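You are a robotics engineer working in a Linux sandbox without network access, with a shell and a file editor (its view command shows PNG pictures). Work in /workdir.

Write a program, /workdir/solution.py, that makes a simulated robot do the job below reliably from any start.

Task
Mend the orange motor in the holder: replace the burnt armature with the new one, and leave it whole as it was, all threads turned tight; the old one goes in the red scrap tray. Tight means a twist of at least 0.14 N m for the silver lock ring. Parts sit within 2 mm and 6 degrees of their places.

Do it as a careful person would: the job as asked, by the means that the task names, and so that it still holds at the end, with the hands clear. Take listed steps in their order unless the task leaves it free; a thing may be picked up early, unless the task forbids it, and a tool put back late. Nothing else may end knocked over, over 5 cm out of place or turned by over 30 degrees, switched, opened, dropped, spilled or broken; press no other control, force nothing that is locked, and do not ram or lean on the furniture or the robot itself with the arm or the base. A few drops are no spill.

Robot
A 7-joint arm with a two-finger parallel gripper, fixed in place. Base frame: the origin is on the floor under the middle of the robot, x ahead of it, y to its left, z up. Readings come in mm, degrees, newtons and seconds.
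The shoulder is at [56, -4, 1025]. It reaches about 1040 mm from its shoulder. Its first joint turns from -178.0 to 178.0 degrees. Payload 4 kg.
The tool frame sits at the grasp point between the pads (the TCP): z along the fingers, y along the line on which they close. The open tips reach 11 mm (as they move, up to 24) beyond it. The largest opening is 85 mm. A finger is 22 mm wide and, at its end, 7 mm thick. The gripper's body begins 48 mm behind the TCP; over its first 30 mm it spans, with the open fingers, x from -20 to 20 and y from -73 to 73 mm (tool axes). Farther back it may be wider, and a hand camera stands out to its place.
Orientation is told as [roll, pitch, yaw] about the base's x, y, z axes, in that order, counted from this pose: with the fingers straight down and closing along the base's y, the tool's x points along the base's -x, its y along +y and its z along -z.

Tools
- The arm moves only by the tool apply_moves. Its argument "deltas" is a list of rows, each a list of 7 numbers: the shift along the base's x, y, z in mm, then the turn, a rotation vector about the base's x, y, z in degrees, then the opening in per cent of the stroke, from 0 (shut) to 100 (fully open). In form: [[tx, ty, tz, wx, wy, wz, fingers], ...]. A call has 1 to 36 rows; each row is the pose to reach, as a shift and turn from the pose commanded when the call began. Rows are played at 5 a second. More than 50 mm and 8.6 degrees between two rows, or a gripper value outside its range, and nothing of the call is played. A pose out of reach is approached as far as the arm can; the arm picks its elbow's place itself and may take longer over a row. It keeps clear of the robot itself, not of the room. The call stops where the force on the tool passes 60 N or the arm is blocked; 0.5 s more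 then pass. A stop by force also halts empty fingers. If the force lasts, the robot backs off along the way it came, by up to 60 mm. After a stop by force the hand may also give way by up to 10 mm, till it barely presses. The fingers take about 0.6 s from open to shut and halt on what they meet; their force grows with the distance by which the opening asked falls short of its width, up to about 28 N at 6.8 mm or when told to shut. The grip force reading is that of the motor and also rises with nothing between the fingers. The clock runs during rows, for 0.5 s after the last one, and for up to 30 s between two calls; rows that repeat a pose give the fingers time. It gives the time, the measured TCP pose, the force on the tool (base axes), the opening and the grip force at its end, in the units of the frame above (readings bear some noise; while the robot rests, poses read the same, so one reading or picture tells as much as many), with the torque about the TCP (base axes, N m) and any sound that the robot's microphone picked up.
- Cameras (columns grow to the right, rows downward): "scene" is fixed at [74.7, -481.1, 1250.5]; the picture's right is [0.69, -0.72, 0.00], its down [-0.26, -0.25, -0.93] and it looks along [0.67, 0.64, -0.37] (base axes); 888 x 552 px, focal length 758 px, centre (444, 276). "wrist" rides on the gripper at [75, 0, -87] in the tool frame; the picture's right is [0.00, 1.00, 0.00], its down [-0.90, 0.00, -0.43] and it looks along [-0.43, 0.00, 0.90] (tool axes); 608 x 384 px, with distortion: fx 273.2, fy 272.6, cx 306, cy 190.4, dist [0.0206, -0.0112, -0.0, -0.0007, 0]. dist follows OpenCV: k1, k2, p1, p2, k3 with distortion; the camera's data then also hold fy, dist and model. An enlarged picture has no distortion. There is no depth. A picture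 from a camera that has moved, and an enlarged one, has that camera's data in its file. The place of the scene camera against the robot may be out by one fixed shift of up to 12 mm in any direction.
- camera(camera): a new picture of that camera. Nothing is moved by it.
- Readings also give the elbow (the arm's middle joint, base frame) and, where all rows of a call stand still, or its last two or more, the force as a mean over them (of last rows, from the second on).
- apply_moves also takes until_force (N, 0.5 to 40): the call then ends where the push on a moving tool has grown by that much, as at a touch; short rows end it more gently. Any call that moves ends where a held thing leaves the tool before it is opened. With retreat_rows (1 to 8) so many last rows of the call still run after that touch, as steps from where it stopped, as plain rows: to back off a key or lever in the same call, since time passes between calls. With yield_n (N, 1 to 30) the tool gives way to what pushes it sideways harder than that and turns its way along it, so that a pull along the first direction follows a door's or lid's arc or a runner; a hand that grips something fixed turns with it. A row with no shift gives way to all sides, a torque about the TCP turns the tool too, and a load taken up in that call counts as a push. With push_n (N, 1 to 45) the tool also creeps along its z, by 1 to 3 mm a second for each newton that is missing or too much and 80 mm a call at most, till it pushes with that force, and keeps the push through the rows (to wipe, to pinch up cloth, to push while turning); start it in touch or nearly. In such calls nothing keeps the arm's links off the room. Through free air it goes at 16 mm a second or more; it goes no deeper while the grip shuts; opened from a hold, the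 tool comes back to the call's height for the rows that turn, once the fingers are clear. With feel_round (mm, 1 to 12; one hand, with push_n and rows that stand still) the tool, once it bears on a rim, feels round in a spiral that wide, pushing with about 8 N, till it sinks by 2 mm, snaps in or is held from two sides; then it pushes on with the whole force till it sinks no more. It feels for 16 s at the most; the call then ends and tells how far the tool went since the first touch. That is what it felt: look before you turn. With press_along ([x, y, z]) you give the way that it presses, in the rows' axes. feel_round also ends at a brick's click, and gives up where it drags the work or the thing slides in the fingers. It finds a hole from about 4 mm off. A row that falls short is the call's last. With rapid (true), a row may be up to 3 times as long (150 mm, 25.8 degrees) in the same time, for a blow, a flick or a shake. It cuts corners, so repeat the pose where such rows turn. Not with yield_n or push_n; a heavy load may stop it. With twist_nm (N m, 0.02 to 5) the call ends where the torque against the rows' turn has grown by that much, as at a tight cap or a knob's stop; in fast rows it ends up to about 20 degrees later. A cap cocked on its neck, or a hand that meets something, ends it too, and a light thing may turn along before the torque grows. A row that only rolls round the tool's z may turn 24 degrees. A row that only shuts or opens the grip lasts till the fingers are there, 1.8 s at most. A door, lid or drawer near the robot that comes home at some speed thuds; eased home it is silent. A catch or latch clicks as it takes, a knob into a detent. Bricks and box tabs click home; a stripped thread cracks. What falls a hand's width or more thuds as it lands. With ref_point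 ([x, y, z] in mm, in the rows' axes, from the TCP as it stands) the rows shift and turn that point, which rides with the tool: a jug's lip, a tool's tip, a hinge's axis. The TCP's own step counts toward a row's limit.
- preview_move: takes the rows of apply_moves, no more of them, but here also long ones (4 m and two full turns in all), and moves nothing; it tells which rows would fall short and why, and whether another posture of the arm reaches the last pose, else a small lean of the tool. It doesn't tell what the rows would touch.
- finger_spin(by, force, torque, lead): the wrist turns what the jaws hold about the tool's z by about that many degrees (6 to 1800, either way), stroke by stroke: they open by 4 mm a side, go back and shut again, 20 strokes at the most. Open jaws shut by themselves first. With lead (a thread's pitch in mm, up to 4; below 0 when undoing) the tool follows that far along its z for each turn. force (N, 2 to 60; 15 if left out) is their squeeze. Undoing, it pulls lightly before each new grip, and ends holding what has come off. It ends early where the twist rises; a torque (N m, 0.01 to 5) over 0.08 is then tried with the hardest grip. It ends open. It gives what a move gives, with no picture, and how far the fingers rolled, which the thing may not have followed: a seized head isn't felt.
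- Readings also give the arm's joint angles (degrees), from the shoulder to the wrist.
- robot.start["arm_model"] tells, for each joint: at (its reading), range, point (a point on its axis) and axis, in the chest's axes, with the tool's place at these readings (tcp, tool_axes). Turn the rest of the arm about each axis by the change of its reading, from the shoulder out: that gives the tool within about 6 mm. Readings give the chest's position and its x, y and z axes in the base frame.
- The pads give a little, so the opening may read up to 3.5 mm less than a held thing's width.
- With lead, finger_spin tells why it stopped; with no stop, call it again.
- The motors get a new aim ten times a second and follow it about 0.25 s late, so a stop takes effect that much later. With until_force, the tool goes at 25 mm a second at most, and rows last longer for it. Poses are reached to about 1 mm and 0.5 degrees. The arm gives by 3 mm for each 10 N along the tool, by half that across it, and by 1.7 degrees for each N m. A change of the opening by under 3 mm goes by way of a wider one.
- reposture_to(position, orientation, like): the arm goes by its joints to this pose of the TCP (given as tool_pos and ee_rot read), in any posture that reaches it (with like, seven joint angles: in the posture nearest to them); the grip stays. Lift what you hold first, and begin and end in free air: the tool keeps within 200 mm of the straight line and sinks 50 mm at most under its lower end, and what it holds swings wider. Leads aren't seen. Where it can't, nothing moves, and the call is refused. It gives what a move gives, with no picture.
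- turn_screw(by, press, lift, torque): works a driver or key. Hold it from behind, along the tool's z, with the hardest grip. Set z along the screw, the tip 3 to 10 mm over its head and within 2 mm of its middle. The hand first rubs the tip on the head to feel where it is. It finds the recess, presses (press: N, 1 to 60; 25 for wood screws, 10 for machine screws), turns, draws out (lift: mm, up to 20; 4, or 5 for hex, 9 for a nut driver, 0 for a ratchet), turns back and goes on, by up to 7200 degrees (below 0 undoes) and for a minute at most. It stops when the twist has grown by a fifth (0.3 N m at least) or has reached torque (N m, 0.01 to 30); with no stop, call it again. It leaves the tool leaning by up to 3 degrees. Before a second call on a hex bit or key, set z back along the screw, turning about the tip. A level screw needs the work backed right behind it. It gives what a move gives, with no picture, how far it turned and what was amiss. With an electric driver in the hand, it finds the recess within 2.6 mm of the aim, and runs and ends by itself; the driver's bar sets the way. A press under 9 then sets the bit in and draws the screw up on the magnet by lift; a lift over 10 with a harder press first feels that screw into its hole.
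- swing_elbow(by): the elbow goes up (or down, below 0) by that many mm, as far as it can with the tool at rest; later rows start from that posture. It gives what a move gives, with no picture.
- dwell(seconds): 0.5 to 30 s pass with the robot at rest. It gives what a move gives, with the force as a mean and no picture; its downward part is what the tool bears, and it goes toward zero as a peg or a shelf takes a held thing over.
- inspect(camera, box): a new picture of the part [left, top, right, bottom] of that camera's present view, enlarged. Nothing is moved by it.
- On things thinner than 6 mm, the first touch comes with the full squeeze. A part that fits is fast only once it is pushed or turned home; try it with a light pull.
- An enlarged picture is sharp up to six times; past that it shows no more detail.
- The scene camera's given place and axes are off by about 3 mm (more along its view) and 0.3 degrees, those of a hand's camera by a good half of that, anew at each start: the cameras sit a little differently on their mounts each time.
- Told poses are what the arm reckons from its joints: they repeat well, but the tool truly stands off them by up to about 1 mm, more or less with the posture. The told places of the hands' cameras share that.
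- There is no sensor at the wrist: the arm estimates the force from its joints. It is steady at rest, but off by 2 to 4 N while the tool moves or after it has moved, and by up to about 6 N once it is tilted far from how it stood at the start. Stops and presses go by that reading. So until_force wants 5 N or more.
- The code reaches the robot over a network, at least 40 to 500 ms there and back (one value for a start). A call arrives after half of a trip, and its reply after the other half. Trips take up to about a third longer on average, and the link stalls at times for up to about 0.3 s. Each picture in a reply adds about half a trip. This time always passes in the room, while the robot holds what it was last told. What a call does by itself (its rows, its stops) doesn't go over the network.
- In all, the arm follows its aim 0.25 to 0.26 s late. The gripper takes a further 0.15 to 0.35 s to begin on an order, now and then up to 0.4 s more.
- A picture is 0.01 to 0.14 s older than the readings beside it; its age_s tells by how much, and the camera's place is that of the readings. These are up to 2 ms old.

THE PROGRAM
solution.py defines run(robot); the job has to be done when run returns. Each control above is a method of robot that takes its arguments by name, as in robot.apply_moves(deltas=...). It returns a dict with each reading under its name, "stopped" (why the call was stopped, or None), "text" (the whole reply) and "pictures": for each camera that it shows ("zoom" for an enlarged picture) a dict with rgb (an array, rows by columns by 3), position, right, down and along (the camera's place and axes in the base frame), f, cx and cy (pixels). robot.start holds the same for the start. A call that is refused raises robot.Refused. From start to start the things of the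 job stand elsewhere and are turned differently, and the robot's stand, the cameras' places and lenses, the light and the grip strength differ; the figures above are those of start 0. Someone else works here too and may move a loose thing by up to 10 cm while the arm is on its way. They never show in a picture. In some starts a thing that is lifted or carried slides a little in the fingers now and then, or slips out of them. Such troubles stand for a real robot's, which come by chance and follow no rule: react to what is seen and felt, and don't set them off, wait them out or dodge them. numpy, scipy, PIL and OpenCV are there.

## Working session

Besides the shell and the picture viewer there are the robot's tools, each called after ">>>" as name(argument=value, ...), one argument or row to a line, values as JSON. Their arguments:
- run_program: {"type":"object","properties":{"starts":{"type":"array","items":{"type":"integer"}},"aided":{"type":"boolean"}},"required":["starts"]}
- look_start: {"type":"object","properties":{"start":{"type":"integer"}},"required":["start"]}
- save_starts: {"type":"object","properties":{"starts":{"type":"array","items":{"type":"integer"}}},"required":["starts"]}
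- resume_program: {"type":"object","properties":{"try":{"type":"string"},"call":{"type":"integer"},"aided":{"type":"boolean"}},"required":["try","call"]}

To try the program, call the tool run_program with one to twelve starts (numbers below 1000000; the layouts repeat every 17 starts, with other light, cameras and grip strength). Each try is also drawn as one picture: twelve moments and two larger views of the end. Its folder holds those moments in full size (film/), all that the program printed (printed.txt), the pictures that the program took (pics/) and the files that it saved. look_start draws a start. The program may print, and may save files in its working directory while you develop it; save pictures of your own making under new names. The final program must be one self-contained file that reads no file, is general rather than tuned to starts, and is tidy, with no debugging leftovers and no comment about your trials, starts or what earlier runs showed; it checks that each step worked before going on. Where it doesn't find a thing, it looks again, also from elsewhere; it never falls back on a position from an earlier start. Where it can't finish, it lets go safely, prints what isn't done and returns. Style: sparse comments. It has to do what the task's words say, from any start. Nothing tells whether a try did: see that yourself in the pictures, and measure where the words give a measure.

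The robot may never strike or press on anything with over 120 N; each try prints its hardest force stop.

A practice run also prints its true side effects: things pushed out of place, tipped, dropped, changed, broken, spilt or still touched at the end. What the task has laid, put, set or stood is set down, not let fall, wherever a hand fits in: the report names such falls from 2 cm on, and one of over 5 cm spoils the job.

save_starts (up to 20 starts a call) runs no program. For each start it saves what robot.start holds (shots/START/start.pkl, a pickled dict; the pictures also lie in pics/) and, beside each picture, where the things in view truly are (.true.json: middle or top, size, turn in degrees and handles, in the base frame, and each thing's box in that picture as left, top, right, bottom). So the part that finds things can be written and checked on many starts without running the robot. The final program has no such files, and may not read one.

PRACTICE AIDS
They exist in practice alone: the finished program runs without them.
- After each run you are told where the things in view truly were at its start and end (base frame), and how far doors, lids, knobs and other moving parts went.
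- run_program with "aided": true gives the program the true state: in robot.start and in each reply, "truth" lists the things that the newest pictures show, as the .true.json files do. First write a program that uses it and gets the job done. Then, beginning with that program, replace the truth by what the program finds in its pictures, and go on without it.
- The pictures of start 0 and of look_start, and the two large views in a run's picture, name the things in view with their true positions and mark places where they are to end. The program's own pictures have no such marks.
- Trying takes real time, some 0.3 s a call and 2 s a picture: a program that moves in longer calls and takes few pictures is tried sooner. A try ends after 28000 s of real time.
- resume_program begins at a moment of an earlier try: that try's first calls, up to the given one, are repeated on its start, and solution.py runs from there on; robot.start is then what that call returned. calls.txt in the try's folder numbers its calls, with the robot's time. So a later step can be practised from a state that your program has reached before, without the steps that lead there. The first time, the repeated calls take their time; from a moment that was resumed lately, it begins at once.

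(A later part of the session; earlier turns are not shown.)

```bash
cd /workdir && cat dev/job.py
```

```text
class Job:
    def __init__(self, robot):
        self.robot, self.arm = robot, Arm(robot)
        self.mount, self.gains, self.bench = np.zeros(6), 1.0, USUAL_BENCH
        self.motor = self.map = self.tray = self.block = self.first_views = self.first_joints = None
        self.places = {}    # where parts stand on the bench
        self.held = self.foot = self.axis = None    # the part in the fingers, with its foot and axis in the tool frame
        self.plate_turn = self.plate_heading = None

    # Looking

    def look(self):
        return View(self.robot.camera(camera='wrist')['pictures']['wrist'], self.mount, self.gains)

    def zoom(self, point, span):
        v = EYE_AXES @ (self.arm.R.T @ (point - self.arm.pos) - EYE - self.mount[:3])
        lens = self.robot.start['pictures']['wrist']
        size = np.array(lens['rgb'].shape[1::-1], float)
        half = size / 2 * np.clip(lens['f'] * span / v[2] / size[1], 1 / 6, 1)
        middle = np.clip([lens['cx'], lens['cy']] + lens['f'] * v[:2] / v[2], half, size - half)
        box = [int(round(b)) for b in (*(middle - half), *(middle + half))]
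        return View(self.robot.inspect(camera='wrist', box=box)['pictures']['zoom'], self.mount, self.gains)

    def close_up(self, part, foot, axis=UP, margin=0.0):
        return self.zoom(foot + axis * 0.7 * part.height, margin + (56 if part in ROTORS else 2 * part.radius + 20))

    def overlook(self, xy, aside=0.0):
        """A picture straight down on the bench around xy, from above everything on it."""
        yaw = outward_yaw(xy)
        pos = at(xy + 130 * heading(yaw) + aside * heading(yaw + 90), self.bench + 292)
        self.travel(pos, yaw, 25.0, None if self.held else 85.0)
        return self.look()

    def find_motor(self):
        guesses = motor_guesses(View(self.robot.start['pictures']['scene']))[:3]
        for near in guesses + [SHOULDER[:2] + 620 * heading(a) for a in (0, -35, 35, -70, 70)]:
            first = self.overlook(near)
            seen = sorted((first.on_level(p, self.bench + 98) for p in bells_from_above(first)), key=lambda p: gap(p, near))
            for point in seen[:3]:
                # A drawing of the motor on the leaflet shifts differently between two views than the motor does.
                second = self.overlook(point[:2], 70.0)
                again = [second.on_level(p, self.bench + 98) for p in bells_from_above(second)]
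                match = [p for p in again if gap(p, point) < 3 + 0.03 * gap(first.eye, second.eye)]
                if match:
                    self.motor = (match[0][:2] + point[:2]) / 2
                    self.gains = WOOD / wood_colour(second, self.motor, self.bench)
                    return
        raise Trouble('the motor is not to be found')

    def survey(self):
        """Maps the bench anew and finds the tray and the new armature on it."""
        views = [self.overlook(self.motor, aside) for aside in (-20.0, 110.0)][::-1]
        self.map = BenchMap(views, self.motor, self.bench)
        if self.first_views is None:
            self.first_views, self.first_joints = views, self.arm.joints
        self.places.pop(NEW, None)
        spots = [xy for xy in copper_spots(views, self.motor, self.bench) if self.map.is_open(xy)]
        if spots and self.held is not NEW:
            self.places[NEW] = spots[0]
        self.note_places()
        if not self.held:
            self.arm.untwist(self.first_joints)
        self.tray = next(filter(None, (find_tray(v, self.motor, self.bench) for v in views)), None)
        return views

    def note_places(self, *disc):
        known = [(xy, self.footprint(part)[0][0] + 10) for part, xy in self.places.items()]
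        self.map.leave_out([(self.motor, 52.0)] + known + [disc] * bool(disc))

    def turned(self, degrees):
        """The yaw over the motor that is turned so far the way that takes the camera away from the leaflet."""
        yaws = outward_yaw(self.motor) + np.array([-90, 90])
        side = np.argmax([self.map.look_up(self.map.tall, self.motor - 110 * heading(yaw)) for yaw in yaws])
        return outward_yaw(self.motor) + degrees * (2 * side - 1)

    def calibrate(self):
        """Finds the motor's axis, the bench's height and the camera's true place on the hand."""
        sightings, near = [], self.motor
        yaw = outward_yaw(self.motor)
        for turn, back, height in ((0, 0, 190), (0, 55, 150), (0, 0, 128), (0, -25, 150), (90, 0, 128), (150, 0, 160), (150, 0, 128)):
            pos = at(near + back * heading(yaw), self.bench + height)
            while not in_reach(pos, yaw, 0.0) and gap(pos, SHOULDER) > 500:
                pos += at(5 * heading(yaw), 0)
            self.travel(pos, self.turned(turn), 0.0, 85.0)
            view = self.zoom(at(near, self.bench + BUSH_TOP), 50)
            bush = find_bush(view, near, self.bench + BUSH_TOP)
            if bush is not None:
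                sightings.append((view.pic, view.axes @ (bush - view.eye)))
                near = bush[:2] if len(sightings) == 1 else near
        if len(sightings) < 5:
            raise Trouble("the motor's top is not to be seen clearly")
        bush, self.mount, _ = solve_mount(sightings)
        self.motor, self.bench = bush[:2], bush[2] - BUSH_TOP
        self.feel_bench()
        bush, self.mount, miss = solve_mount(sightings, self.bench + BUSH_TOP)
        self.motor = bush[:2]
        if miss > 0.8:
            raise Trouble('the views of the motor do not agree')

    def feel_bench(self):
        for _ in range(3):
            xy, yaw, _ = self.free_spot(8.0, lambda yaw, lean: tip_reach(0) * UP, 0.0, 20.0)
            self.travel(at(xy, self.carry_height()), yaw, 0.0, 0.0)
            if self.spot_is_bare(xy):
                self.move(at(xy, self.bench + tip_reach(0) + 12))
                touched = self.arm.go(at(xy, self.bench + tip_reach(0) - 12), step=1.0, hold=0, until_force=5)
                felt = self.arm.pos[2] - tip_reach(0)
                if touched and abs(felt - self.bench) < 8:
                    self.bench = self.map.bench = felt
                    return
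            self.survey()
        raise Trouble('no bare place on the bench to feel')

    def recognise(self, view, part, foot, reach, share):
        """The foot of the upright part, if the view shows it within reach of this one."""
        foot, match = fit_outline(view, part, foot, np.eye(3), reach)
        if match < share * part.clear:
            return None
        if part is PLATE:
            line = tower_heading(view, foot)
            if line is None:
                return None
            self.plate_turn = line if self.plate_turn is None else self.plate_turn + wrap(line - self.plate_turn, 180)
        return foot

    def see_on_bench(self, part, foot, reach):
        return self.recognise(self.close_up(part, foot, margin=2 * reach - 8), part, foot, (reach, reach, 0), 0.68)

    def see_in_motor(self, part):
        """How far above its seat the part sits on the motor's axis; None if it is not there."""
        seat = at(self.motor, self.bench + part.seat)
        for back, height in ((0, 155 if part in ROTORS else 135), (20, 155)):
            yaw = outward_yaw(self.motor)
            self.travel(at(self.motor + back * heading(yaw), self.bench + height), yaw, 0.0, part.width + 16)
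            foot = self.recognise(self.close_up(part, seat), part, seat + 3 * UP, (0.35, 0.35, 6), 0.72 if part in (BELL, *ROTORS) else 0.5)
            if foot is not None:
                return foot[2] - seat[2]
        return None

    def see_held(self, higher=3.0):
        """Measures how the part now sits in the fingers; false if it is askew past telling."""
        arm, part = self.arm, self.held
        foot, axis, across = arm.pos + arm.R @ self.foot, arm.R @ self.axis, arm.R[:, 1]
        view = self.close_up(part, foot, axis, margin=4 + 14 * (part in ROTORS))
        pads = foot + axis * (axis @ (arm.pos + arm.R[:, 2] * (tip_reach(arm.width) - 3) - foot))
        foot, axes, match = fit_held(view, part, foot, np.column_stack([np.cross(across, axis), across, axis]), pads, higher)
        if match < 0.55 * part.clear:
            return False
        self.foot = arm.R.T @ (foot - arm.pos)
        if axes[:, 2] @ axis < np.cos(np.radians(2.5)):
            self.axis = arm.R.T @ axes[:, 2]
        return True

    def grip_depth(self):
        """How much of the held part's length lies between the pads."""
        top = 56.4 if self.held in ROTORS else self.held.height
        return top - self.axis @ (tip_reach(self.held.width) * UP - self.foot)

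    # Getting about

    @staticmethod
    def footprint(part):
        return [(34.0, 21.0), (12.0, 80.0)] if part is NEW else [(part.radius, part.height)]

    def posts(self, leave_out=None):
        posts = [(self.motor, 48.0, 24.0), (self.motor, 27.0, 55.0), (self.motor, 22.0, 86.0), (self.motor, 15.0, 106.0)]
        posts += [(self.block, 34.0, 21.0)] * (self.block is not None)
        return posts + [(xy, *size) for part, xy in self.places.items() if part is not leave_out for size in self.footprint(part)]

    def hand_room(self, pos, yaw, lean, opening, leave_out=None):
        """How far the hand and forearm stay from everything, with the tool at these positions."""
        hand, R, pos = hand_outline(opening), posture(yaw, lean), np.asarray(pos)[..., None, :]
        points, wrist = pos + hand @ R.T, pos - WRIST_TO_TCP * R[:, 2]
        body = points[..., hand[:, 2] < -40, 2].min(-1) - self.bench
        forearm = self.map.leaflet_room(wrist + np.linspace(0, 0.45, 6)[:, None] * (SHOULDER + 250 * UP - wrist) - 40 * UP, 80).min(-1)
        return np.min([self.map.room(points, self.posts(leave_out)), 2 * body - 8, forearm], axis=0)

    def carry_height(self):
        if self.held is None:
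            return self.bench + SHAFT_TOP + 50
        hangs = np.linalg.norm(self.foot) + self.held.radius * abs(self.axis[0])
        return self.bench + max(SHAFT_TOP + 40, (CAN_RIM + 14 if self.held in ROTORS else SHAFT_TOP + 16) + hangs)

    def move(self, pos, yaw=None, lean=None, **options):
        stopped = self.arm.go(pos, yaw, lean, **options)
        self.check_hold(stopped)
        if stopped and np.linalg.norm(self.arm.pos - pos) > 4:
            raise Trouble(f'the arm was stopped on its way ({stopped})')

    def check_hold(self, stopped=''):
        if self.held and ('left the tool' in stopped or self.arm.width < 2.2):
            self.held = None
            raise Slipped

    def rise(self, step=12.0, **options):
        if self.arm.aim[2] < self.carry_height() - 1:
            self.move(at(self.arm.aim, self.carry_height()), step=step, hold=0, **options)

    def detour(self, goal, yaw, lean, opening):
        """A place to go by and turn at, where the straight way passes too near the leaflet."""
        arm, s = self.arm, np.linspace(0, 1, 24)
        turn = arm.turn_to(yaw, goal)
        hands = np.array([hand_outline(opening) @ posture(arm.yaw + turn * k, arm.lean + (lean - arm.lean) * k).T for k in s])

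        def room(a, b, hand):
            return self.map.leaflet_room((a + (b - a) * s[:, None])[:, None] + hand).min()

        enough = min(18, room(arm.aim, arm.aim, hands[0]) - 3, room(goal, goal, hands[-1]) - 3)
        if room(arm.aim, goal, hands) >= enough:
            return None
        vias = [at((arm.aim + goal)[:2] / 2 + shift, max(self.carry_height(), min(arm.aim[2], goal[2]))) for shift in grid((200, 25.0), (200, 25.0))]
        vias = [v for v in vias if gap(v, SHOULDER) > 350 and in_reach(v, arm.yaw, lean) and in_reach(v, yaw, lean)]
        return max(vias, default=None, key=lambda v: min(enough, room(arm.aim, v, hands[0]), room(v, v, hands), room(v, goal, hands[-1]))
                   - 0.01 * (gap(arm.aim, v) + gap(v, goal)))

    def travel(self, pos, yaw, lean=0.0, opening=None):
        """Up, across and down; big leans are taken up and left on the spot."""
        arm = self.arm
        level = np.clip(lean, -24, 30)
        if gap(arm.aim, pos) > 60 or abs(wrap(yaw - arm.yaw)) > 10 or arm.aim[2] < self.bench + SHAFT_TOP + 15:
            self.rise()
        if not -25 < arm.lean < 31:
            self.move(arm.aim, lean=np.clip(arm.lean, 0, 30), hold=0)
        over = at(pos, max(pos[2], min(self.carry_height(), arm.aim[2] + 1)))
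        over = pos if over[2] < pos[2] + 8 else over
        step = 18.0 if self.held else 35.0
        via = self.detour(over, yaw, level, max(arm.width, opening or 0.0)) if self.map else None
        if via is not None:
            self.move(via, step=step, hold=0)
            self.move(via, yaw, level, hold=0)
        self.move(over, yaw, level, opening=opening, step=step, hold=3)
        if level != lean:
            arm.raise_elbow()
            self.move(over, lean=lean, hold=3)
            arm.raise_elbow()
        if over[2] > pos[2]:
            self.move(pos, step=step / 2, hold=3)

    def best_reachable(self, options):
        """The best of these (merit, position, yaw, lean) options that the arm can take up."""
        for _, pos, yaw, lean in sorted(options, key=lambda o: -o[0])[:16]:
            if self.arm.can_reach(at(pos, self.carry_height()), pos, yaw, lean):
                return pos, yaw, lean
        return None

    def free_spot(self, radius, offset, wanted, opening):
        """The bare place near the motor with most room for a part and the hand, which leans as wanted if it can.

        offset gives the tool's position from that place for a yaw and a lean."""
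        xy = grid((340, 10.0), (340, 10.0)) + self.motor
        reach = np.linalg.norm(xy - SHOULDER[:2], axis=1)
        xy = xy[(reach < 770) & (reach > 380) & (self.map.look_up(self.map.edge, xy) > radius + 30) & (self.map.look_up(self.map.tall, xy) > 52)]
        foot = np.column_stack([xy, np.full(len(xy), self.bench)])
        own = self.map.room(foot[:, None], self.posts()) - radius
        foot, own = foot[own > 6], own[own > 6]
        site = 0.1 * np.minimum(self.map.look_up(self.map.edge, foot), 110) - 0.05 * np.linalg.norm(foot[:, :2] - self.motor, axis=1)
        for margin, lean in product((6.0, 1.5), [*np.linspace(wanted, 0, 1 + int(abs(wanted) / 6)), 6.0, 12.0]):
            options = []
            for turn in range(-150, 151, 15):
                yaw = outward_yaw(self.motor) + turn
                pos = foot + offset(yaw, lean)
                fit = np.flatnonzero(in_reach(pos, yaw, lean) & in_reach(pos * [1, 1, 0] + self.carry_height() * UP, yaw, lean))
                hand = self.hand_room(pos[fit], yaw, lean, opening)
                merit = np.minimum(np.minimum(own[fit], hand + 8), 28) + site[fit] - 0.03 * abs(turn) - 100 * (hand < margin)
                options += [(merit[k], pos[fit[k]], yaw, lean) for k in np.argsort(-merit)[:2] if hand[k] >= margin]
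            best = self.best_reachable(options)
            if best:
                return (best[0] - offset(*best[1:]))[:2], *best[1:]
        raise Trouble('there is no room on the bench')
< truncated lines 272-443 >
..._yaw(self.motor), standing_lean(self.axis)
        if self.held is PLATE:
            yaw = self.arm.yaw + wrap(self.plate_heading - self.plate_turn)
            self.plate_turn = self.plate_heading
        elif abs(lean) > 25:
            poses = [(turn, self.rest_pose(seat, yaw + turn, lean)) for turn in range(-135, 136, 15)]
            others = [post for post in self.posts() if post[0] is not self.motor]
            best = self.best_reachable([(min(self.map.room(pos + hand_outline(25) @ posture(yaw + turn, lean).T, others), 25) - 0.05 * abs(turn),
                                         pos, yaw + turn, lean) for turn, pos in poses if in_reach(pos, yaw + turn, lean)])
        return yaw

    def fit_in(self):
        part = self.held
        seat = at(self.motor, self.bench + part.seat + THREAD * (part is RING))
        yaw, lean = self.fitting_yaw(seat), standing_lean(self.axis)
        if yaw is None:
            return self.park()
        self.travel(at(self.rest_pose(seat, yaw, lean), self.carry_height()), yaw, lean)
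        if not self.see_held(0.3) and part is not NEW:
            return self.park()
        start = self.bench + (CAN_RIM if part is NEW else SHAFT_TOP) + 4 - seat[2]
        for nudge in [(0, 0)] * 2 + [r * heading(yaw + a) for r in (0.9, 1.8, 3.0)[:2 + (part is NEW)] for a in (0, 180, 90, 270)]:
            place, lean = seat + at(nudge, 0), standing_lean(self.axis)
            self.move(self.rest_pose(place, yaw, lean) + start * UP, lean=lean, step=4.0, hold=3)
            high = self.lower_to(place, 4)
            if high > 1.5 and self.see_held(0.0):
                high = self.foot_height() - seat[2]
            if high < (4 if part is NEW else 1.8):
                return self.let_go()
            start = high + 3
            self.move(self.arm.aim + 3 * UP, step=1.5, hold=0)
        self.rise(4.0)
        self.park()

    def scrap(self):
        """Lays the held armature down in the tray, leaning so that it tips over as its end touches."""
        for _ in range(3):
            if self.tray:
                yaw, lean, pos, under = self.choose_tray_pose()
                self.travel(at(pos, self.carry_height()), yaw, 0.0)
                view = self.look()
                if np.mean(coloured(view.sample(view.project(under)), 'red')) > 0.5:
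                    self.move(at(pos, self.carry_height()), yaw, lean)
                    self.move(pos + 50 * UP, step=14.0)
                    self.check_hold(self.arm.go(pos, step=2.5, hold=0, until_force=6))
                    self.held = None
                    self.arm.jaws(self.arm.width + 16)
                    self.move(self.arm.aim + 25 * (UP - self.arm.aim_R[:, 2]), step=8.0, hold=0)
                    return
            self.survey()
        raise Trouble('the scrap tray is not to be found')

    def choose_tray_pose(self):
        middle, long_side = self.tray
        upright, options = abs(standing_lean(self.axis)) < 45, []
        lean = 42.0 if upright else np.clip(resting_lean(BURNT, self.axis), -24, 30)
        for k in range(4):
            yaw = long_side + 90 * k
            if upright:
                pos = at(middle + 14 * heading(yaw), self.bench + TRAY_FLOOR + 18) - tip_reach(BURNT.width) * posture(yaw, lean)[:, 2]
            else:
                pos = self.rest_pose(at(middle, self.bench + TRAY_FLOOR - 4), yaw, lean)
            off = abs(wrap(yaw - outward_yaw(middle)))
            if in_reach(at(pos, self.carry_height()), yaw, lean) and off < 135:
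                options.append((min(self.hand_room(pos + 22 * UP, yaw, lean, 25), 20) + 6 * (k % 2 == 0) - 0.05 * off, yaw, lean, pos))
        if not options:
            raise Trouble('the scrap tray is out of reach')
        floor = [at(middle + a * heading(long_side) + b * heading(long_side + 90), self.bench + TRAY_FLOOR) for a, b in grid((40, 10), (30, 10))]
        return *max(options, key=lambda o: o[0])[1:], np.array(floor)

    def burnt_is_in_tray(self):
        views = self.survey()
        if not self.tray:
            return False
        plan = Plan(views[0], self.tray[0], self.bench + TRAY_FLOOR + 11, 90, 1.5)
        tray = coloured(plan.rgb, 'red')
        return tray.any() and np.sum(shrink(hull(tray), 3) & ~spread(tray, 1)) * plan.cell ** 2 > 200

    # Finding what has been moved or dropped

    def clues(self, part, views):
        """Places that look different than at first, the likeliest to be this part first."""
        found = [(0.45, at(self.motor, self.bench + (42 if part in ROTORS else CAN_RIM - 8)))]
        plans = [Plan(View(v.pic, self.mount, self.gains), self.motor, self.bench + 6, 420, 1.0) for v in self.first_views + views]
        for view, plan in zip(views, plans[2:]):
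            light = wood_colour(view, self.motor, self.bench)[1]
            own, known = coloured(plan.rgb, part.colour, light), cover(view, plan, self.posts()[2:], self.bench)
            new = plan.seen & (plan.pixels[..., 1] < ABOVE_FINGERS) & changed(plan, plans[0]) & changed(plan, plans[1])
            new &= (own | ~known & ~coloured(plan.rgb, 'wood', 0.6 * light))
            for _, box, mask in blobs(spread(shrink(new, 1), 3), 110):
                if max(box[2:4]) < 110:
                    size = box[4] / (3.2 * (part.radius + 3) ** 2)
                    merit = min(np.mean(own[mask & new]), 0.4) + 0.3 * min(size, 1 / size) - 0.45 * np.mean(known[mask])
                    found.append((merit, at(plan.place(box[:2] + box[2:4] / 2), self.bench)))
        return [place for _, place in sorted(found, key=lambda f: -f[0]) if self.map.is_open(place)]

    def hover_by(self, xy):
        """Brings the camera over a place on the bench; false if no way there is free."""
        options = []
        for turn in range(-120, 121, 30):
            yaw = outward_yaw(xy) + turn
            for back, lean in ((40, 12.0), (90, 30.0)):
                pos = at(xy + back * heading(yaw), self.carry_height())
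                room = self.hand_room(pos, yaw, lean, 40.0)
                if room > 6 and in_reach(pos, yaw, lean):
                    options.append((min(room, 20) - 0.05 * abs(turn) - 0.2 * lean, yaw, lean, pos))
        if options:
            _, yaw, lean, pos = max(options, key=lambda o: o[0])
            self.travel(pos, yaw, lean, 40.0)
        return bool(options)

    def examine(self, part, near):
        """The foot and axis of the part, if two close looks show it near this place."""
        arm, span = self.arm, 110 if part in ROTORS else 2 * part.radius + 50
        if not self.hover_by(near[:2]):
            return None
        on_motor = near[2] > self.bench + 30
        middle = near + UP * (45 if on_motor and part in ROTORS else 10)
        first = self.zoom(middle, span)
        sides = [arm.aim + at(45 * heading(arm.yaw + a), 0) for a in (-90, 90, 0)]
        self.move(max(sides, key=lambda pos: min(self.hand_room(pos, arm.yaw, arm.lean, 40.0), 20) * in_reach(pos, arm.yaw, arm.lean)))
        found = identify([first, self.zoom(middle, span)], part, near, 20, on_motor)
        # The bare rim of the can looks much like the ring.
        return None if found and part is RING and gap(found[0], self.motor) < 2.5 and abs(found[1][2]) > 0.99 else found

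    def search(self, part):
        """Looks over the bench from more and more places, and closely at each likely thing."""
        examined = []
        for outward, asides in ((0, ()), (150, (120.0, -20.0)), (30, (260.0, 400.0))):
            centre = self.motor - outward * heading(outward_yaw(self.motor))
            views = [self.overlook(centre, aside) for aside in asides] or self.survey()
            xy = self.places.pop(NEW, None) if part is NEW else None
            if xy is not None and self.hover_by(xy):
                foot = self.see_on_bench(NEW, at(xy, self.bench + BLOCK_FOOT), 12)
                if foot is not None:
                    return foot, UP
            most = len(examined) + 5
            for place in self.clues(part, views):
                if len(examined) < most and all(np.linalg.norm(place - other) > 15 for other in examined):
                    examined.append(place)
                    found = self.examine(part, place)
                    if found:
                        return found
        raise Trouble(f'the {part.name} is not to be found')

    def recover(self, part, near=None):
        """Finds a part that was moved or dropped and stands it up; a lying armature is taken up instead."""
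        tried = []
        self.places.pop(part, None)
        for _ in range(2 * TRIES):
            foot, axis = near is not None and self.examine(part, at(near, self.bench)) or self.search(part)
            level = self.bench + BLOCK_FOOT * (part is NEW)
            standing = self.see_on_bench(part, at(foot, level), 4) if axis[2] > 0.96 and abs(foot[2] - level) < 5 else None
            if standing is not None:
                self.places[part] = standing[:2]
                return self.note_places()
            self.note_places((foot + axis * part.height / 2)[:2], max(part.radius, part.height / 2) + 5)
            self.take_fallen(part, foot, axis, tried)
            if self.held is BURNT or self.held is NEW and self.arm.width < 12:
                return
            near = self.park() if self.held else foot[:2]
            if part in self.places:
                return self.note_places()
        raise Trouble(f'the {part.name} cannot be stood up again')

    # The steps

    def stroke(self, degrees, **options):
        """Turns the lock ring once, by 170 degrees at most, with the camera on the side away from the leaflet."""
        pos = at(self.motor, self.bench + RING.seat + 2 + tip_reach(RING.width))
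        yaw = sorted(self.turned(end) for end in (-20, 150))[degrees > 0]
        if self.arm.aim[2] > pos[2] + 10:
            self.travel(at(self.motor, self.bench + 135), yaw, 0.0, RING.width + 20)
        self.move(pos, yaw, 0.0, opening=RING.width + 20, step=6.0)
        return self.arm.spin(by=degrees, force=40, lead=PITCH if degrees > 0 else -PITCH, **options)

    def undo_ring(self):
        if self.see_in_motor(RING) is None:
            raise Trouble('the lock ring is not to be seen')
        for _ in range(20):
            if 'come off' in self.stroke(-170):
                self.arm.grip, self.held = 0.0, RING
                self.foot, self.axis = UP * (tip_reach(RING.width) - 1.5), -UP
                try:
                    if self.arm.width > RING.width - 2 and self.see_held() and self.grip_depth() > 7:
                        return self.move(at(self.motor, self.carry_height()), lean=0.0, step=4.0)
                    self.lower_to(at(self.motor, self.bench + RING.seat + THREAD), 4)
                except Slipped:
                    return
                self.let_go()
        raise Trouble('the lock ring does not come off')

    def remove(self, part):
        for _ in range(TRIES):
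            try:
                if not self.held:
                    rise = self.see_in_motor(part)
                    if rise is None:
                        return self.recover(part)
                    if part is PLATE and self.plate_heading is None:
                        self.plate_heading = self.plate_turn
                    self.take_from_motor(part, rise)
                if self.held:
                    near = self.park()
                    return None if part in self.places else self.recover(part, near)
            except Slipped:
                pass
        raise Trouble(f'the {part.name} cannot be taken off')

    def discard(self):
        """An armature that slips into the tray is taken up again and laid down."""
        self.survey()
        for _ in range(TRIES):
            try:
                rise = self.see_in_motor(BURNT)
                if rise is None:
                    self.recover(BURNT)
                else:
                    self.take_from_motor(BURNT, rise)
                if self.held:
                    self.scrap()
                    if self.burnt_is_in_tray():
                        return
            except Slipped:
                pass
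            except Trouble:
                if self.held or not self.burnt_is_in_tray():
                    raise
                return
        if not self.burnt_is_in_tray():
            raise Trouble('the burnt armature does not get into the tray')

    def install(self, part):
        rise = None
        for _ in range(2 * TRIES):
            try:
                if rise is not None:
                    self.take_from_motor(part, rise)
                else:
                    if part not in self.places:
                        self.recover(part)
                    if not self.held:
                        self.take_from_bench(part)
                    if not self.held:
                        continue
                if self.held:
                    self.fit_in()
            except Slipped:
                pass
            rise = None if part in self.places else self.see_in_motor(part)
            if rise is not None and rise < 2.2 + 1.2 * THREAD * (part is RING):
                return
        raise Trouble(f'the {part.name} cannot be fitted')

    def tighten_ring(self):
        stops = 0
        for _ in range(16):
            tight = 'torque' in self.stroke(60 if stops else 170, torque=0.3)
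            stops += tight
            if stops > 1 and tight and abs(self.arm.r['fingers rolled']) < 15:
                break
        self.arm.grip = 80.0
        self.rise(6.0)
        rise = self.see_in_motor(RING)
        if not stops or rise is None or rise > 2.2:
            raise Trouble('the lock ring does not turn tight')

    def mend(self, todo):
        """Works through the steps, striking each off the list as it is done."""
        self.find_motor()
        self.survey()
        self.calibrate()
        while todo:
            _, step = todo[0]
            step()
            todo.pop(0)
        self.overlook(self.motor)

    def steps(self):
        return ([('undo the lock ring', self.undo_ring)]
                + [(f'take off the {p.name}', partial(self.remove, p)) for p in (RING, BELL, SPACER, PLATE)]
                + [('put the burnt armature in the tray', self.discard)]
                + [(f'fit the {p.name}', partial(self.install, p)) for p in (NEW, PLATE, SPACER, BELL, RING)]
                + [('tighten the lock ring', self.tighten_ring)])

    def back_off(self):
        """Sets down whatever is held, on the bench, and lifts the hand clear."""
        arm = self.arm
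        if self.held:
            try:
                self.park()
            except (Trouble, Slipped):
                pass
        if self.held:
            arm.go(at(arm.aim, self.bench + 15), step=4.0, hold=0, until_force=6)
            arm.jaws(arm.width + 14)
        arm.go(at(arm.aim, max(arm.aim[2], self.bench + 170)), step=10.0)
```

```bash
cd /workdir && sed -n 270,446p dev/job.py
```

```text
                return (best[0] - offset(*best[1:]))[:2], *best[1:]
        raise Trouble('there is no room on the bench')

    def spot_is_bare(self, xy):
        view = self.look()
        plan = Plan(view, xy, self.bench, 24, 2.0)
        open_to_view = plan.seen & (plan.pixels[..., 1] < 150) & (np.linalg.norm(plan.xy - xy, axis=-1) < 24)
        wood = coloured(cv2.blur(plan.rgb, (2, 2)), 'wood', 0.7 * wood_colour(view, xy, self.bench)[1])
        return np.sum(open_to_view & ~wood) < 20

    # Taking hold

    def grasp_pose(self, part, foot, yaw, lean):
        tips = foot + UP * (part.tips + 8 * np.sin(np.radians(abs(lean))))
        return tips - tip_reach(part.width) * posture(yaw, lean)[:, 2]

    def choose_grasp(self, part, foot):
        """The yaw and lean, within reach, with the most room round the hand."""
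        options = []
        for yaw in (self.plate_turn - 90, self.plate_turn + 90) if part is PLATE else outward_yaw(foot) + np.arange(-150, 151, 15):
            for lean in range(-24, 25, 6):
                pos = self.grasp_pose(part, foot, yaw, lean)
                if in_reach(at(pos, self.bench + (168 if part is NEW else 156)), yaw, lean):
                    room = self.hand_room(pos, yaw, lean, part.width + 16, part)
                    options.append((min(room, 14) + 3 * min(room - 3, 0) - 0.8 * abs(lean) - 0.02 * abs(wrap(yaw - outward_yaw(foot))), yaw, lean))
        if not options:
            raise Trouble(f'the {part.name} is out of reach')
        return max(options)[1:]

    def close_on(self, part, foot, axis=UP, goal=None, widest=0.0):
        arm = self.arm
        goal = self.grasp_pose(part, foot, arm.yaw, arm.lean) if goal is None else goal
        opening = arm.width
        arm.go(goal, step=3.0, hold=3, until_force=8)
        if np.linalg.norm(arm.pos - goal) > 1.8:
            return False
        arm.jaws(0)
        if not part.width - 1.2 < arm.width < max(part.width, widest) + 1.2:
            arm.jaws(opening)
            return False
        self.held = part
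        self.foot, self.axis = arm.R.T @ (foot - arm.pos) * [1, 0, 1], arm.R.T @ axis * [1, 0, 1]
        self.axis /= np.linalg.norm(self.axis)
        return True

    def take_from_motor(self, part, rise):
        foot = at(self.motor, self.bench + part.seat + rise * (rise > 2))
        yaw = outward_yaw(self.motor)
        if part is PLATE:
            yaw += wrap(self.plate_turn - 90 - yaw, 180)
        self.move(at(self.motor, self.arm.aim[2]), yaw, hold=0)
        self.move(self.grasp_pose(part, foot, 0, 0) + 8 * UP, step=8.0)
        if self.close_on(part, foot):
            self.rise(5.0, until_force=25)

    def take_from_bench(self, part):
        foot = at(self.places[part], self.bench + BLOCK_FOOT * (part is NEW))
        yaw, lean = self.choose_grasp(part, foot)
        self.travel(at(self.grasp_pose(part, foot, yaw, lean), self.carry_height()), yaw, lean, part.width + 16)
        foot = self.see_on_bench(part, foot, 12)
        if foot is not None:
            self.move(self.grasp_pose(part, foot, yaw, lean) + UP * (part.height - part.tips + 14), step=15.0, hold=3)
            foot = self.see_on_bench(part, foot, 5)
        if foot is None:
            del self.places[part]
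            return
        self.places[part] = foot[:2]
        if part is PLATE:
            yaw += wrap(self.plate_turn - 90 - yaw, 180)
        self.move(at(self.grasp_pose(part, foot, yaw, lean), self.arm.aim[2] - 4), yaw)
        if self.close_on(part, foot):
            self.block = foot[:2] if part is NEW else self.block
            del self.places[part]
            self.move(self.arm.aim + 20 * UP, step=4.0, hold=0)
        else:
            self.survey()

    def take_fallen(self, part, foot, axis, tried):
        """Grips a fallen part across its axis, leaning so that the hand can stand it up again.

        Where the commutator cannot be got at, the armature is gripped by its core."""
        by_core = part in ROTORS and len(tried) % 2 == (part is NEW)
        waist = CORE if by_core else part.waist
        width = part.width if part in ROTORS and not by_core else 2 * part.radius
        ends = [(foot, axis)] + [(foot + axis * part.height, -axis)] * (part is SPACER)
        yaws = outward_yaw(foot) + np.arange(-150, 151, 30) if abs(axis[2]) > 0.96 else bearing(axis) + np.array([0, 180])
        to_fit = part is NEW and not by_core
        leans = (-40, 92) if to_fit else (-180, 180) if part in ROTORS else LEANS
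        options = []
        for (foot, axis), yaw, lean in product(ends, yaws, (-47, -36, -24, -12, 0, 12, 24, 40, 55)):
            yaw = outward_yaw(foot) + np.clip(wrap(yaw - outward_yaw(foot)), -168, 168)
            pos, hold = side_grip(part, foot, axis, yaw, lean, waist, width)
            wanted = standing_lean(posture(yaw, lean).T @ axis)
            short = min(abs(wanted - np.clip(wanted, *leans)), 60 if axis[2] > -0.6 else 180)
            room = self.hand_room(pos, yaw, lean, width + 12, part)
            failed = sum(abs(wrap(yaw - y)) + abs(lean - n) < 20 for y, n in tried)
            merit = (2 * hold + 2 * min(room, 8) + 8 * min(room - 2, 0) - 0.6 * short - 0.15 * abs(wanted) * to_fit
                     - 0.1 * abs(lean) - 0.03 * abs(wrap(yaw - outward_yaw(foot))) - 15 * failed)
            off_leaflet = self.map.leaflet_room(pos + hand_outline(width + 12) @ posture(yaw, lean).T).min() > -10
            if off_leaflet and in_reach(pos, yaw, lean) and in_reach(at(pos, self.carry_height()), yaw, lean):
                options.append((merit, pos, yaw, lean))
        best = self.best_reachable(options)
        if best is None:
            raise Trouble(f'the {part.name} lies out of reach')
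        pos, yaw, lean = best
        foot, axis = min(ends, key=lambda end: abs(standing_lean(posture(yaw, lean).T @ end[1]) - 15))
        self.travel(at(pos, max(pos[2] + 40, self.carry_height())), yaw, lean, width + 12)
        with suppress(Slipped):
            if self.close_on(part, foot, axis, pos, width):
                self.move(self.arm.aim + 30 * UP, step=4.0, hold=0, until_force=25)
        if self.held:
            tried.clear()
        else:
            tried.append((yaw, lean))

    # Putting down

    def rest_pose(self, place, yaw, lean):
        """The tool's position that has the held part's middle over this place and its lowest point on it."""
        foot, axis = posture(yaw, lean) @ self.foot, posture(yaw, lean) @ self.axis
        return place - at(foot + axis * self.held.height / 2, self.held.lowest(foot, axis))

    def foot_height(self):
        return self.held.lowest(self.arm.pos + self.arm.R @ self.foot, self.arm.R @ self.axis)

    def lower_to(self, place, slack):
        """Lowers the held part till it touches; gives how far above this place it then is."""
        goal = self.rest_pose(place, self.arm.yaw, self.arm.lean)
        self.check_hold(self.arm.go(goal - slack * UP, step=1.5, hold=0, until_force=6))
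        return self.foot_height() - place[2]

    def roll_over(self):
        """With a flat part's rim on the bench, draws the hand round that point so that the part turns in the fingers toward its foot."""
        arm, radius = self.arm, self.held.radius
        axis = arm.R @ self.axis
        away, first = -at(heading(bearing(axis)), 0), np.arcsin(axis[2])
        arc = [radius * (away * (np.sin(a) - np.sin(first)) + UP * (np.cos(a) - np.cos(first))) for a in np.linspace(first, 0.7, 16)]
        arm.play([(arm.aim + shift - 1.5 * UP, arm.aim_R) for shift in arc])

    def let_go(self):
        part, self.held = self.held, None
        self.arm.jaws(self.arm.width + 14)
        self.move(self.arm.aim + UP * (part.height - part.tips + 12), step=6.0, hold=3)

    def park(self):
        """Sets the held part down on a bare place, as upright as the hand can lean; gives that place."""
        part = self.held
        for _ in range(3):
            wanted = resting_lean(part, self.axis)
            size = part.height / 2 if part in ROTORS else part.radius + 8 * (abs(wanted) > 25)
            xy, yaw, lean = self.free_spot(size, partial(self.rest_pose, np.zeros(3)), wanted, self.arm.width + 18)
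            place, turn = at(xy, self.bench), wrap(yaw - self.arm.yaw)
            self.travel(at(self.rest_pose(place, yaw, lean), self.carry_height()), yaw, lean)
            if part is PLATE:
                self.plate_turn += turn
            if self.spot_is_bare(xy):
                self.see_held()
                lean += np.clip(resting_lean(part, self.axis) - wanted, -12, 12)
                tilt = abs(standing_lean(self.axis) - lean)
                self.check_hold(self.arm.go(self.rest_pose(place, yaw, lean) + 16 * UP, lean=lean, step=14.0, until_force=15))
                high = self.lower_to(place, 6)
                if min(high, self.arm.pos[2] - tip_reach(part.width) - self.bench + 3) < 7 + 5 * (tilt > 10):
                    if part in (PLATE, RING) and 50 < tilt < 112:
                        self.roll_over()
                    self.let_go()
                    foot = self.see_on_bench(part, place, 6) if tilt < 15 else None
                    if foot is not None:
                        self.places[part] = foot[:2]
                    return xy
            self.survey()
        raise Trouble(f'the {part.name} cannot be put down')

    def fitting_yaw(self, seat):
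        yaw, lean = outward_yaw(self.motor), standing_lean(self.axis)
        if self.held is PLATE:
            yaw = self.arm.yaw + wrap(self.plate_heading - self.plate_turn)
            self.plate_turn = self.plate_heading
```

```bash
cd /workdir && cat dev/head.py dev/arm.py dev/parts.py dev/run.py dev/x6.py
```

```text
"""Replaces the armature of the brushed motor in the holder."""
from contextlib import suppress
from dataclasses import dataclass
from functools import cache, partial
from itertools import product

import cv2
import numpy as np
from scipy.ndimage import gaussian_filter1d
from scipy.optimize import least_squares, minimize
from scipy.spatial.transform import Rotation as Rot

UP = np.array([0.0, 0.0, 1.0])
DOWN = np.diag([-1.0, 1.0, -1.0])
SHOULDER = np.array([56.0, -4.0, 1025.0])
WRIST_TO_TCP, WRIST_NEAREST, WRIST_FARTHEST = 309.5, 360.0, 726.0
LEANS = (-50.0, 62.0)  # how far the hand can lean down by the bench
EYE = np.array([75.0, 0.0, -87.0])
EYE_AXES = np.array([[0.0, 1.0, 0.0], [-0.9026, 0.0, -0.4304], [-0.4304, 0.0, 0.9026]])
ABOVE_FINGERS = 225  # rows of the hand camera's picture that open fingers leave free
USUAL_BENCH = 760.0
WOOD = np.array([170.0, 140.0, 105.0])

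# Heights above the bench, in mm.
CAN_RIM, BUSH_TOP, SHAFT_TOP, BLOCK_FOOT, TRAY_FLOOR, TRAY_RIM = 80.0, 102.5, 105.3, 6.0, 4.0, 24.0
THREAD, PITCH = 3.2, 1.0  # the lock ring's travel, in all and for one turn
TRIES = 4


class Trouble(Exception):
    pass


class Slipped(Exception):
    def __str__(self):
        return 'a part slipped out of the fingers'


def wrap(a, period=360.0):
    return (a + period / 2) % period - period / 2


def at(xy, z):
    return np.array([xy[0], xy[1], z], float)


def heading(degrees):
    return np.array([np.cos(np.radians(degrees)), np.sin(np.radians(degrees))])


def bearing(v):
    return np.degrees(np.arctan2(v[1], v[0]))


def gap(a, b):
    return float(np.hypot(a[0] - b[0], a[1] - b[1]))


def outward_yaw(xy):
    """The yaw that puts the hand's camera on the side away from the robot."""
    return bearing(np.asarray(xy[:2]) - SHOULDER[:2]) + 180


def posture(yaw, lean=0.0):
    """Tool axes for a yaw; a positive lean swings the fingers toward the camera's side."""
    return Rot.from_euler('z', yaw, degrees=True).as_matrix() @ DOWN @ Rot.from_euler('y', lean, degrees=True).as_matrix()


def tip_reach(opening):
    """How far the finger tips stand beyond the TCP."""
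    return np.sqrt(57.14 ** 2 - (opening / 2 - 4.93) ** 2) - 33.0


def in_reach(pos, yaw, lean):
    span = np.linalg.norm(pos - WRIST_TO_TCP * posture(yaw, lean)[:, 2] - SHOULDER, axis=-1)
    return (span > WRIST_NEAREST) & (span < WRIST_FARTHEST)


def hand_outline(opening):
    """Points on the outside of the hand, its camera and the wrist, in the tool frame."""
    t, h = tip_reach(opening), opening / 2
    side = [(11, h, t), (11, h + 8, t), (11, h + 14, t - 6), (11, h + 15, t - 36), (15, h + 30, t - 45),
            (18, h + 33, t - 58), (20, 25, -48), (20, 72, -72), (38, 25, -75), (60, 20, -110)]
    side += [(x, y, z) for x, y in ((47, 15), (33, 33), (15, 47)) for z in range(-130, -360, -25)]
    points = [(sx * x, sy * y, z) for x, y, z in side for sx in (-1, 0, 1) for sy in (-1, 1)]
    return np.array(points + [(x, y, z) for x, z in ((55, -90), (75, -83), (96, -76), (106, -98)) for y in (-23, 0, 23)], float)


class Arm:
    """Absolute moves on top of the robot's relative rows."""

    def __init__(self, robot):
        self.robot = robot
        self.read(robot.start)
        self.grip = min(100.0, self.width / 0.85)
        self.forget_aim()

    def read(self, reply):
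        self.r = reply
        self.pos = np.array(reply['tool_pos'], float)
        self.R = Rot.from_euler('xyz', reply['ee_rot'], degrees=True).as_matrix() @ DOWN
        self.width = reply['width']
        self.joints = np.array(reply['joint angles'], float)
        return reply['stopped'] or ''

    def forget_aim(self):
        self.aim, self.aim_R, self.samples = self.pos.copy(), self.R.copy(), 1

    @property
    def yaw(self):
        return np.degrees(np.arctan2(-self.aim_R[0, 1], self.aim_R[1, 1]))

    @property
    def lean(self):
        return np.degrees(np.arctan2(self.aim_R[2, 0], -self.aim_R[2, 2]))

    def rows(self, poses):
        rows, last = [], np.zeros(3)
        for pos, R in poses:
            turn = Rot.from_matrix(R @ self.aim_R.T).as_rotvec(degrees=True)
            last = turn * (1 - 360 / np.linalg.norm(turn)) if np.linalg.norm(turn - last) > 180 else turn
            rows.append([*map(float, pos - self.aim), *map(float, last), float(self.grip)])
        return rows

    def play(self, poses, settled=False, **options):
        """Plays (position, axes) rows and keeps track of the commanded pose; gives why it stopped."""
        stopped = self.read(self.robot.apply_moves(deltas=self.rows(poses), **options))
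        way = poses[-1][0] - self.aim
        if "row's line" in stopped and np.linalg.norm(way) > 1 and np.allclose(poses[-1][1], self.aim_R, atol=0.02):
            self.aim = self.aim + way * (way @ (self.pos - self.aim)) / (way @ way)
        elif stopped and 'out of reach' not in stopped or 'push_n' in options:
            self.forget_aim()
        else:
            self.aim, self.aim_R = poses[-1][0].copy(), poses[-1][1].copy()
            if settled and not stopped:
                # The joints stick a little, so the commanded pose is averaged from many readings.
                self.samples = 1 if np.linalg.norm(self.pos - self.aim) > 2.5 else min(self.samples + 1, 8)
                self.aim += (self.pos - self.aim) / self.samples
                self.aim_R = Rot.from_rotvec(Rot.from_matrix(self.R @ self.aim_R.T).as_rotvec() / self.samples).as_matrix() @ self.aim_R
        return stopped

    def turn_to(self, yaw, pos):
        """The turn about the vertical to this yaw that leaves the last joint nearest its middle."""
        swing = wrap(outward_yaw(pos) - outward_yaw(self.pos))
        d = wrap(yaw - self.yaw)
        return min((d - 360, d, d + 360), key=lambda t: abs(self.joints[6] + t - swing))

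    def path(self, pos, yaw, lean, step, most_turn):
        lean = self.lean if lean is None else lean
        turn = 0.0 if yaw is None else self.turn_to(yaw, pos)
        rest = Rot.from_matrix(posture(self.yaw, lean).T @ self.aim_R).as_rotvec()
        angle = abs(turn) + np.degrees(np.linalg.norm(rest))
        n = int(max(1, np.ceil(np.linalg.norm(pos - self.aim) / step), np.ceil(angle / most_turn)))
        return [(self.aim + (pos - self.aim) * k / n, posture(self.yaw + turn * k / n, lean) @ Rot.from_rotvec(rest * (1 - k / n)).as_matrix())
                for k in range(1, n + 1)], angle

    def can_reach(self, over, pos, yaw, lean):
        poses, _ = self.path(over, yaw, lean, 80.0, 20.0)
        return 'every row is in reach' in self.robot.preview_move(deltas=self.rows(poses + [(pos, poses[-1][1])]))['text']

    def go(self, pos, yaw=None, lean=None, opening=None, step=30.0, hold=2, **options):
        if opening is not None:
            self.grip = float(np.clip(opening / 0.85, 0, 100))
        poses, angle = self.path(pos, yaw, lean, step, 7.5)
        n, batch = len(poses), 22 if angle > 165 else 36 - hold
        for k in range(0, n, batch):
            last = k + batch >= n
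            stopped = self.play(poses[k:k + batch] + poses[-1:] * (hold * last), last and hold > 0, **options)
            if stopped:
                break
        return stopped

    def jaws(self, opening):
        self.grip = float(np.clip(opening / 0.85, 0, 100))
        return self.play([(self.aim, self.aim_R)] * 3)

    def raise_elbow(self):
        self.read(self.robot.swing_elbow(by=300))

    def untwist(self, joints):
        """Goes back to the posture with these joint angles, where big leans have led the arm away from it."""
        if np.abs(self.joints - joints).max() > 50:
            self.read(self.robot.reposture_to(position=self.r['tool_pos'], orientation=self.r['ee_rot'], like=joints.tolist()))
            self.forget_aim()

    def spin(self, **options):
        stopped = self.read(self.robot.finger_spin(**options))
        self.forget_aim()
        return stopped


@dataclass(frozen=True)
class Part:
    name: str
    colour: str
    height: float
    seat: float        # its foot above the bench when it sits in the motor
    width: float       # between the pads
    tips: float        # the finger tips above its foot
    waist: float       # where it is gripped when it has fallen over
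    clear: float       # how well its outline matches when it is in plain view
    profile: tuple     # (radius, height) round its section
    faint: tuple = ()  # corners of the section that show no edge

    @property
    def radius(self):
        return max(r for r, h in self.profile)

    def lowest(self, foot, axis, up=UP):
        """The height of the part's lowest point."""
        r, h = np.array([*self.profile, (0.0, self.height)]).T
        return foot @ up + np.min(h * (axis @ up) - r * np.linalg.norm(np.cross(axis, up)))


ROTOR = ((0, 73.3), (1.1, 73.3), (1.6, 72.8), (1.6, 56.4), (3.7, 56.4), (4.05, 47.4), (8.5, 44), (9.5, 40.2), (11.5, 40.2),
         (11.5, 20.4), (9, 20.4), (7, 15), (1.6, 14), (1.6, 0), (0, 0))
RING = Part('lock ring', 'grey', 10.4, 75.0, 44.1, 1.2, 5.2, 0.68,
            ((15.35, 10.4), (21.55, 10.3), (21.7, 0), (17.8, 0), (17.8, 8.4), (15.35, 8.8)))
BELL = Part('end bell', 'blue', 22.5, 80.0, 30.1, 3.5, 11.0, 0.8,
            ((1.8, 22.5), (5.07, 22.5), (5.07, 20.5), (13.45, 20.5), (14.9, 18.9), (15, 2), (17.5, 1.9), (17.5, 0),
             (13, 0), (13, 16), (1.8, 16)), (2, 5))
SPACER = Part('spacer', 'pale', 8.0, 88.0, 12.1, 1.2, 4.2, 0.73,
              ((1.8, 6.85), (2.9, 8), (5.62, 8), (6, 7.6), (6, 0.4), (5.62, 0), (2.9, 0), (1.8, 1.15)))
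PLATE = Part('brush plate', 'green', 10.3, 77.4, 22.7, 3.6, 1.6, 0.75, ((4.4, 2.65), (14.7, 2.65), (14.7, 0.6), (4.4, 0.6)))
BURNT = Part('burnt armature', 'dark', 73.3, 32.0, 7.7, 48.8, 53.0, 0.4, ROTOR, (0, 3, 6, 10, 11, 14))
NEW = Part('new armature', 'copper', 73.3, 32.0, 7.7, 48.8, 53.0, 0.47, ROTOR, (0, 3, 6, 10, 11, 14))
ROTORS = (BURNT, NEW)
CORE = 30.3  # the middle of an armature's iron core, above its foot


def run(robot):
    job = Job(robot)
    todo = job.steps()
    try:
        job.mend(todo)
    except (Trouble, Slipped, robot.Refused) as trouble:
        print(f'Stopped: {trouble}. Not done: {", ".join(name for name, _ in todo) or "nothing"}.')
        job.back_off()


RNG = None
_play = Arm.play


def _dropping_play(self, poses, settled=False, **options):
    global RNG
    job = STATE['job']
    RNG = RNG or np.random.default_rng(int(np.asarray(job.robot.start['pictures']['wrist']['rgb'], int).sum()))
    if 'victims' not in STATE:
        STATE['victims'] = [[BURNT, PLATE], [BURNT, NEW], [PLATE, NEW], [BURNT, PLATE, RING]][RNG.integers(4)]
    names = [f.name for f in traceback.extract_stack()]
    if job.held in STATE['victims'] and 'move' in names and 'recover' not in names and len(poses) > 3 and RNG.random() < (0.15 if 'rise' in names else 0.6):
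        STATE['victims'].remove(job.held)
        k = int(RNG.integers(1, len(poses) - 1))
        rows = self.rows((poses + poses[-1:] * 2)[:k + 3])
        for row in rows[k:]:
            row[6] = float((self.width + 8) / 0.85)
        log('===== DROP', job.held, names[names.index('mend') + 1:-2], poses[k][0] - at(job.motor, job.bench))
        self.read(self.robot.apply_moves(deltas=rows))
        self.forget_aim()
        self.grip = (self.width + 2) / 0.85
        return 'the held thing left the tool'
    return _play(self, poses, settled, **options)


Arm.play = _dropping_play
```

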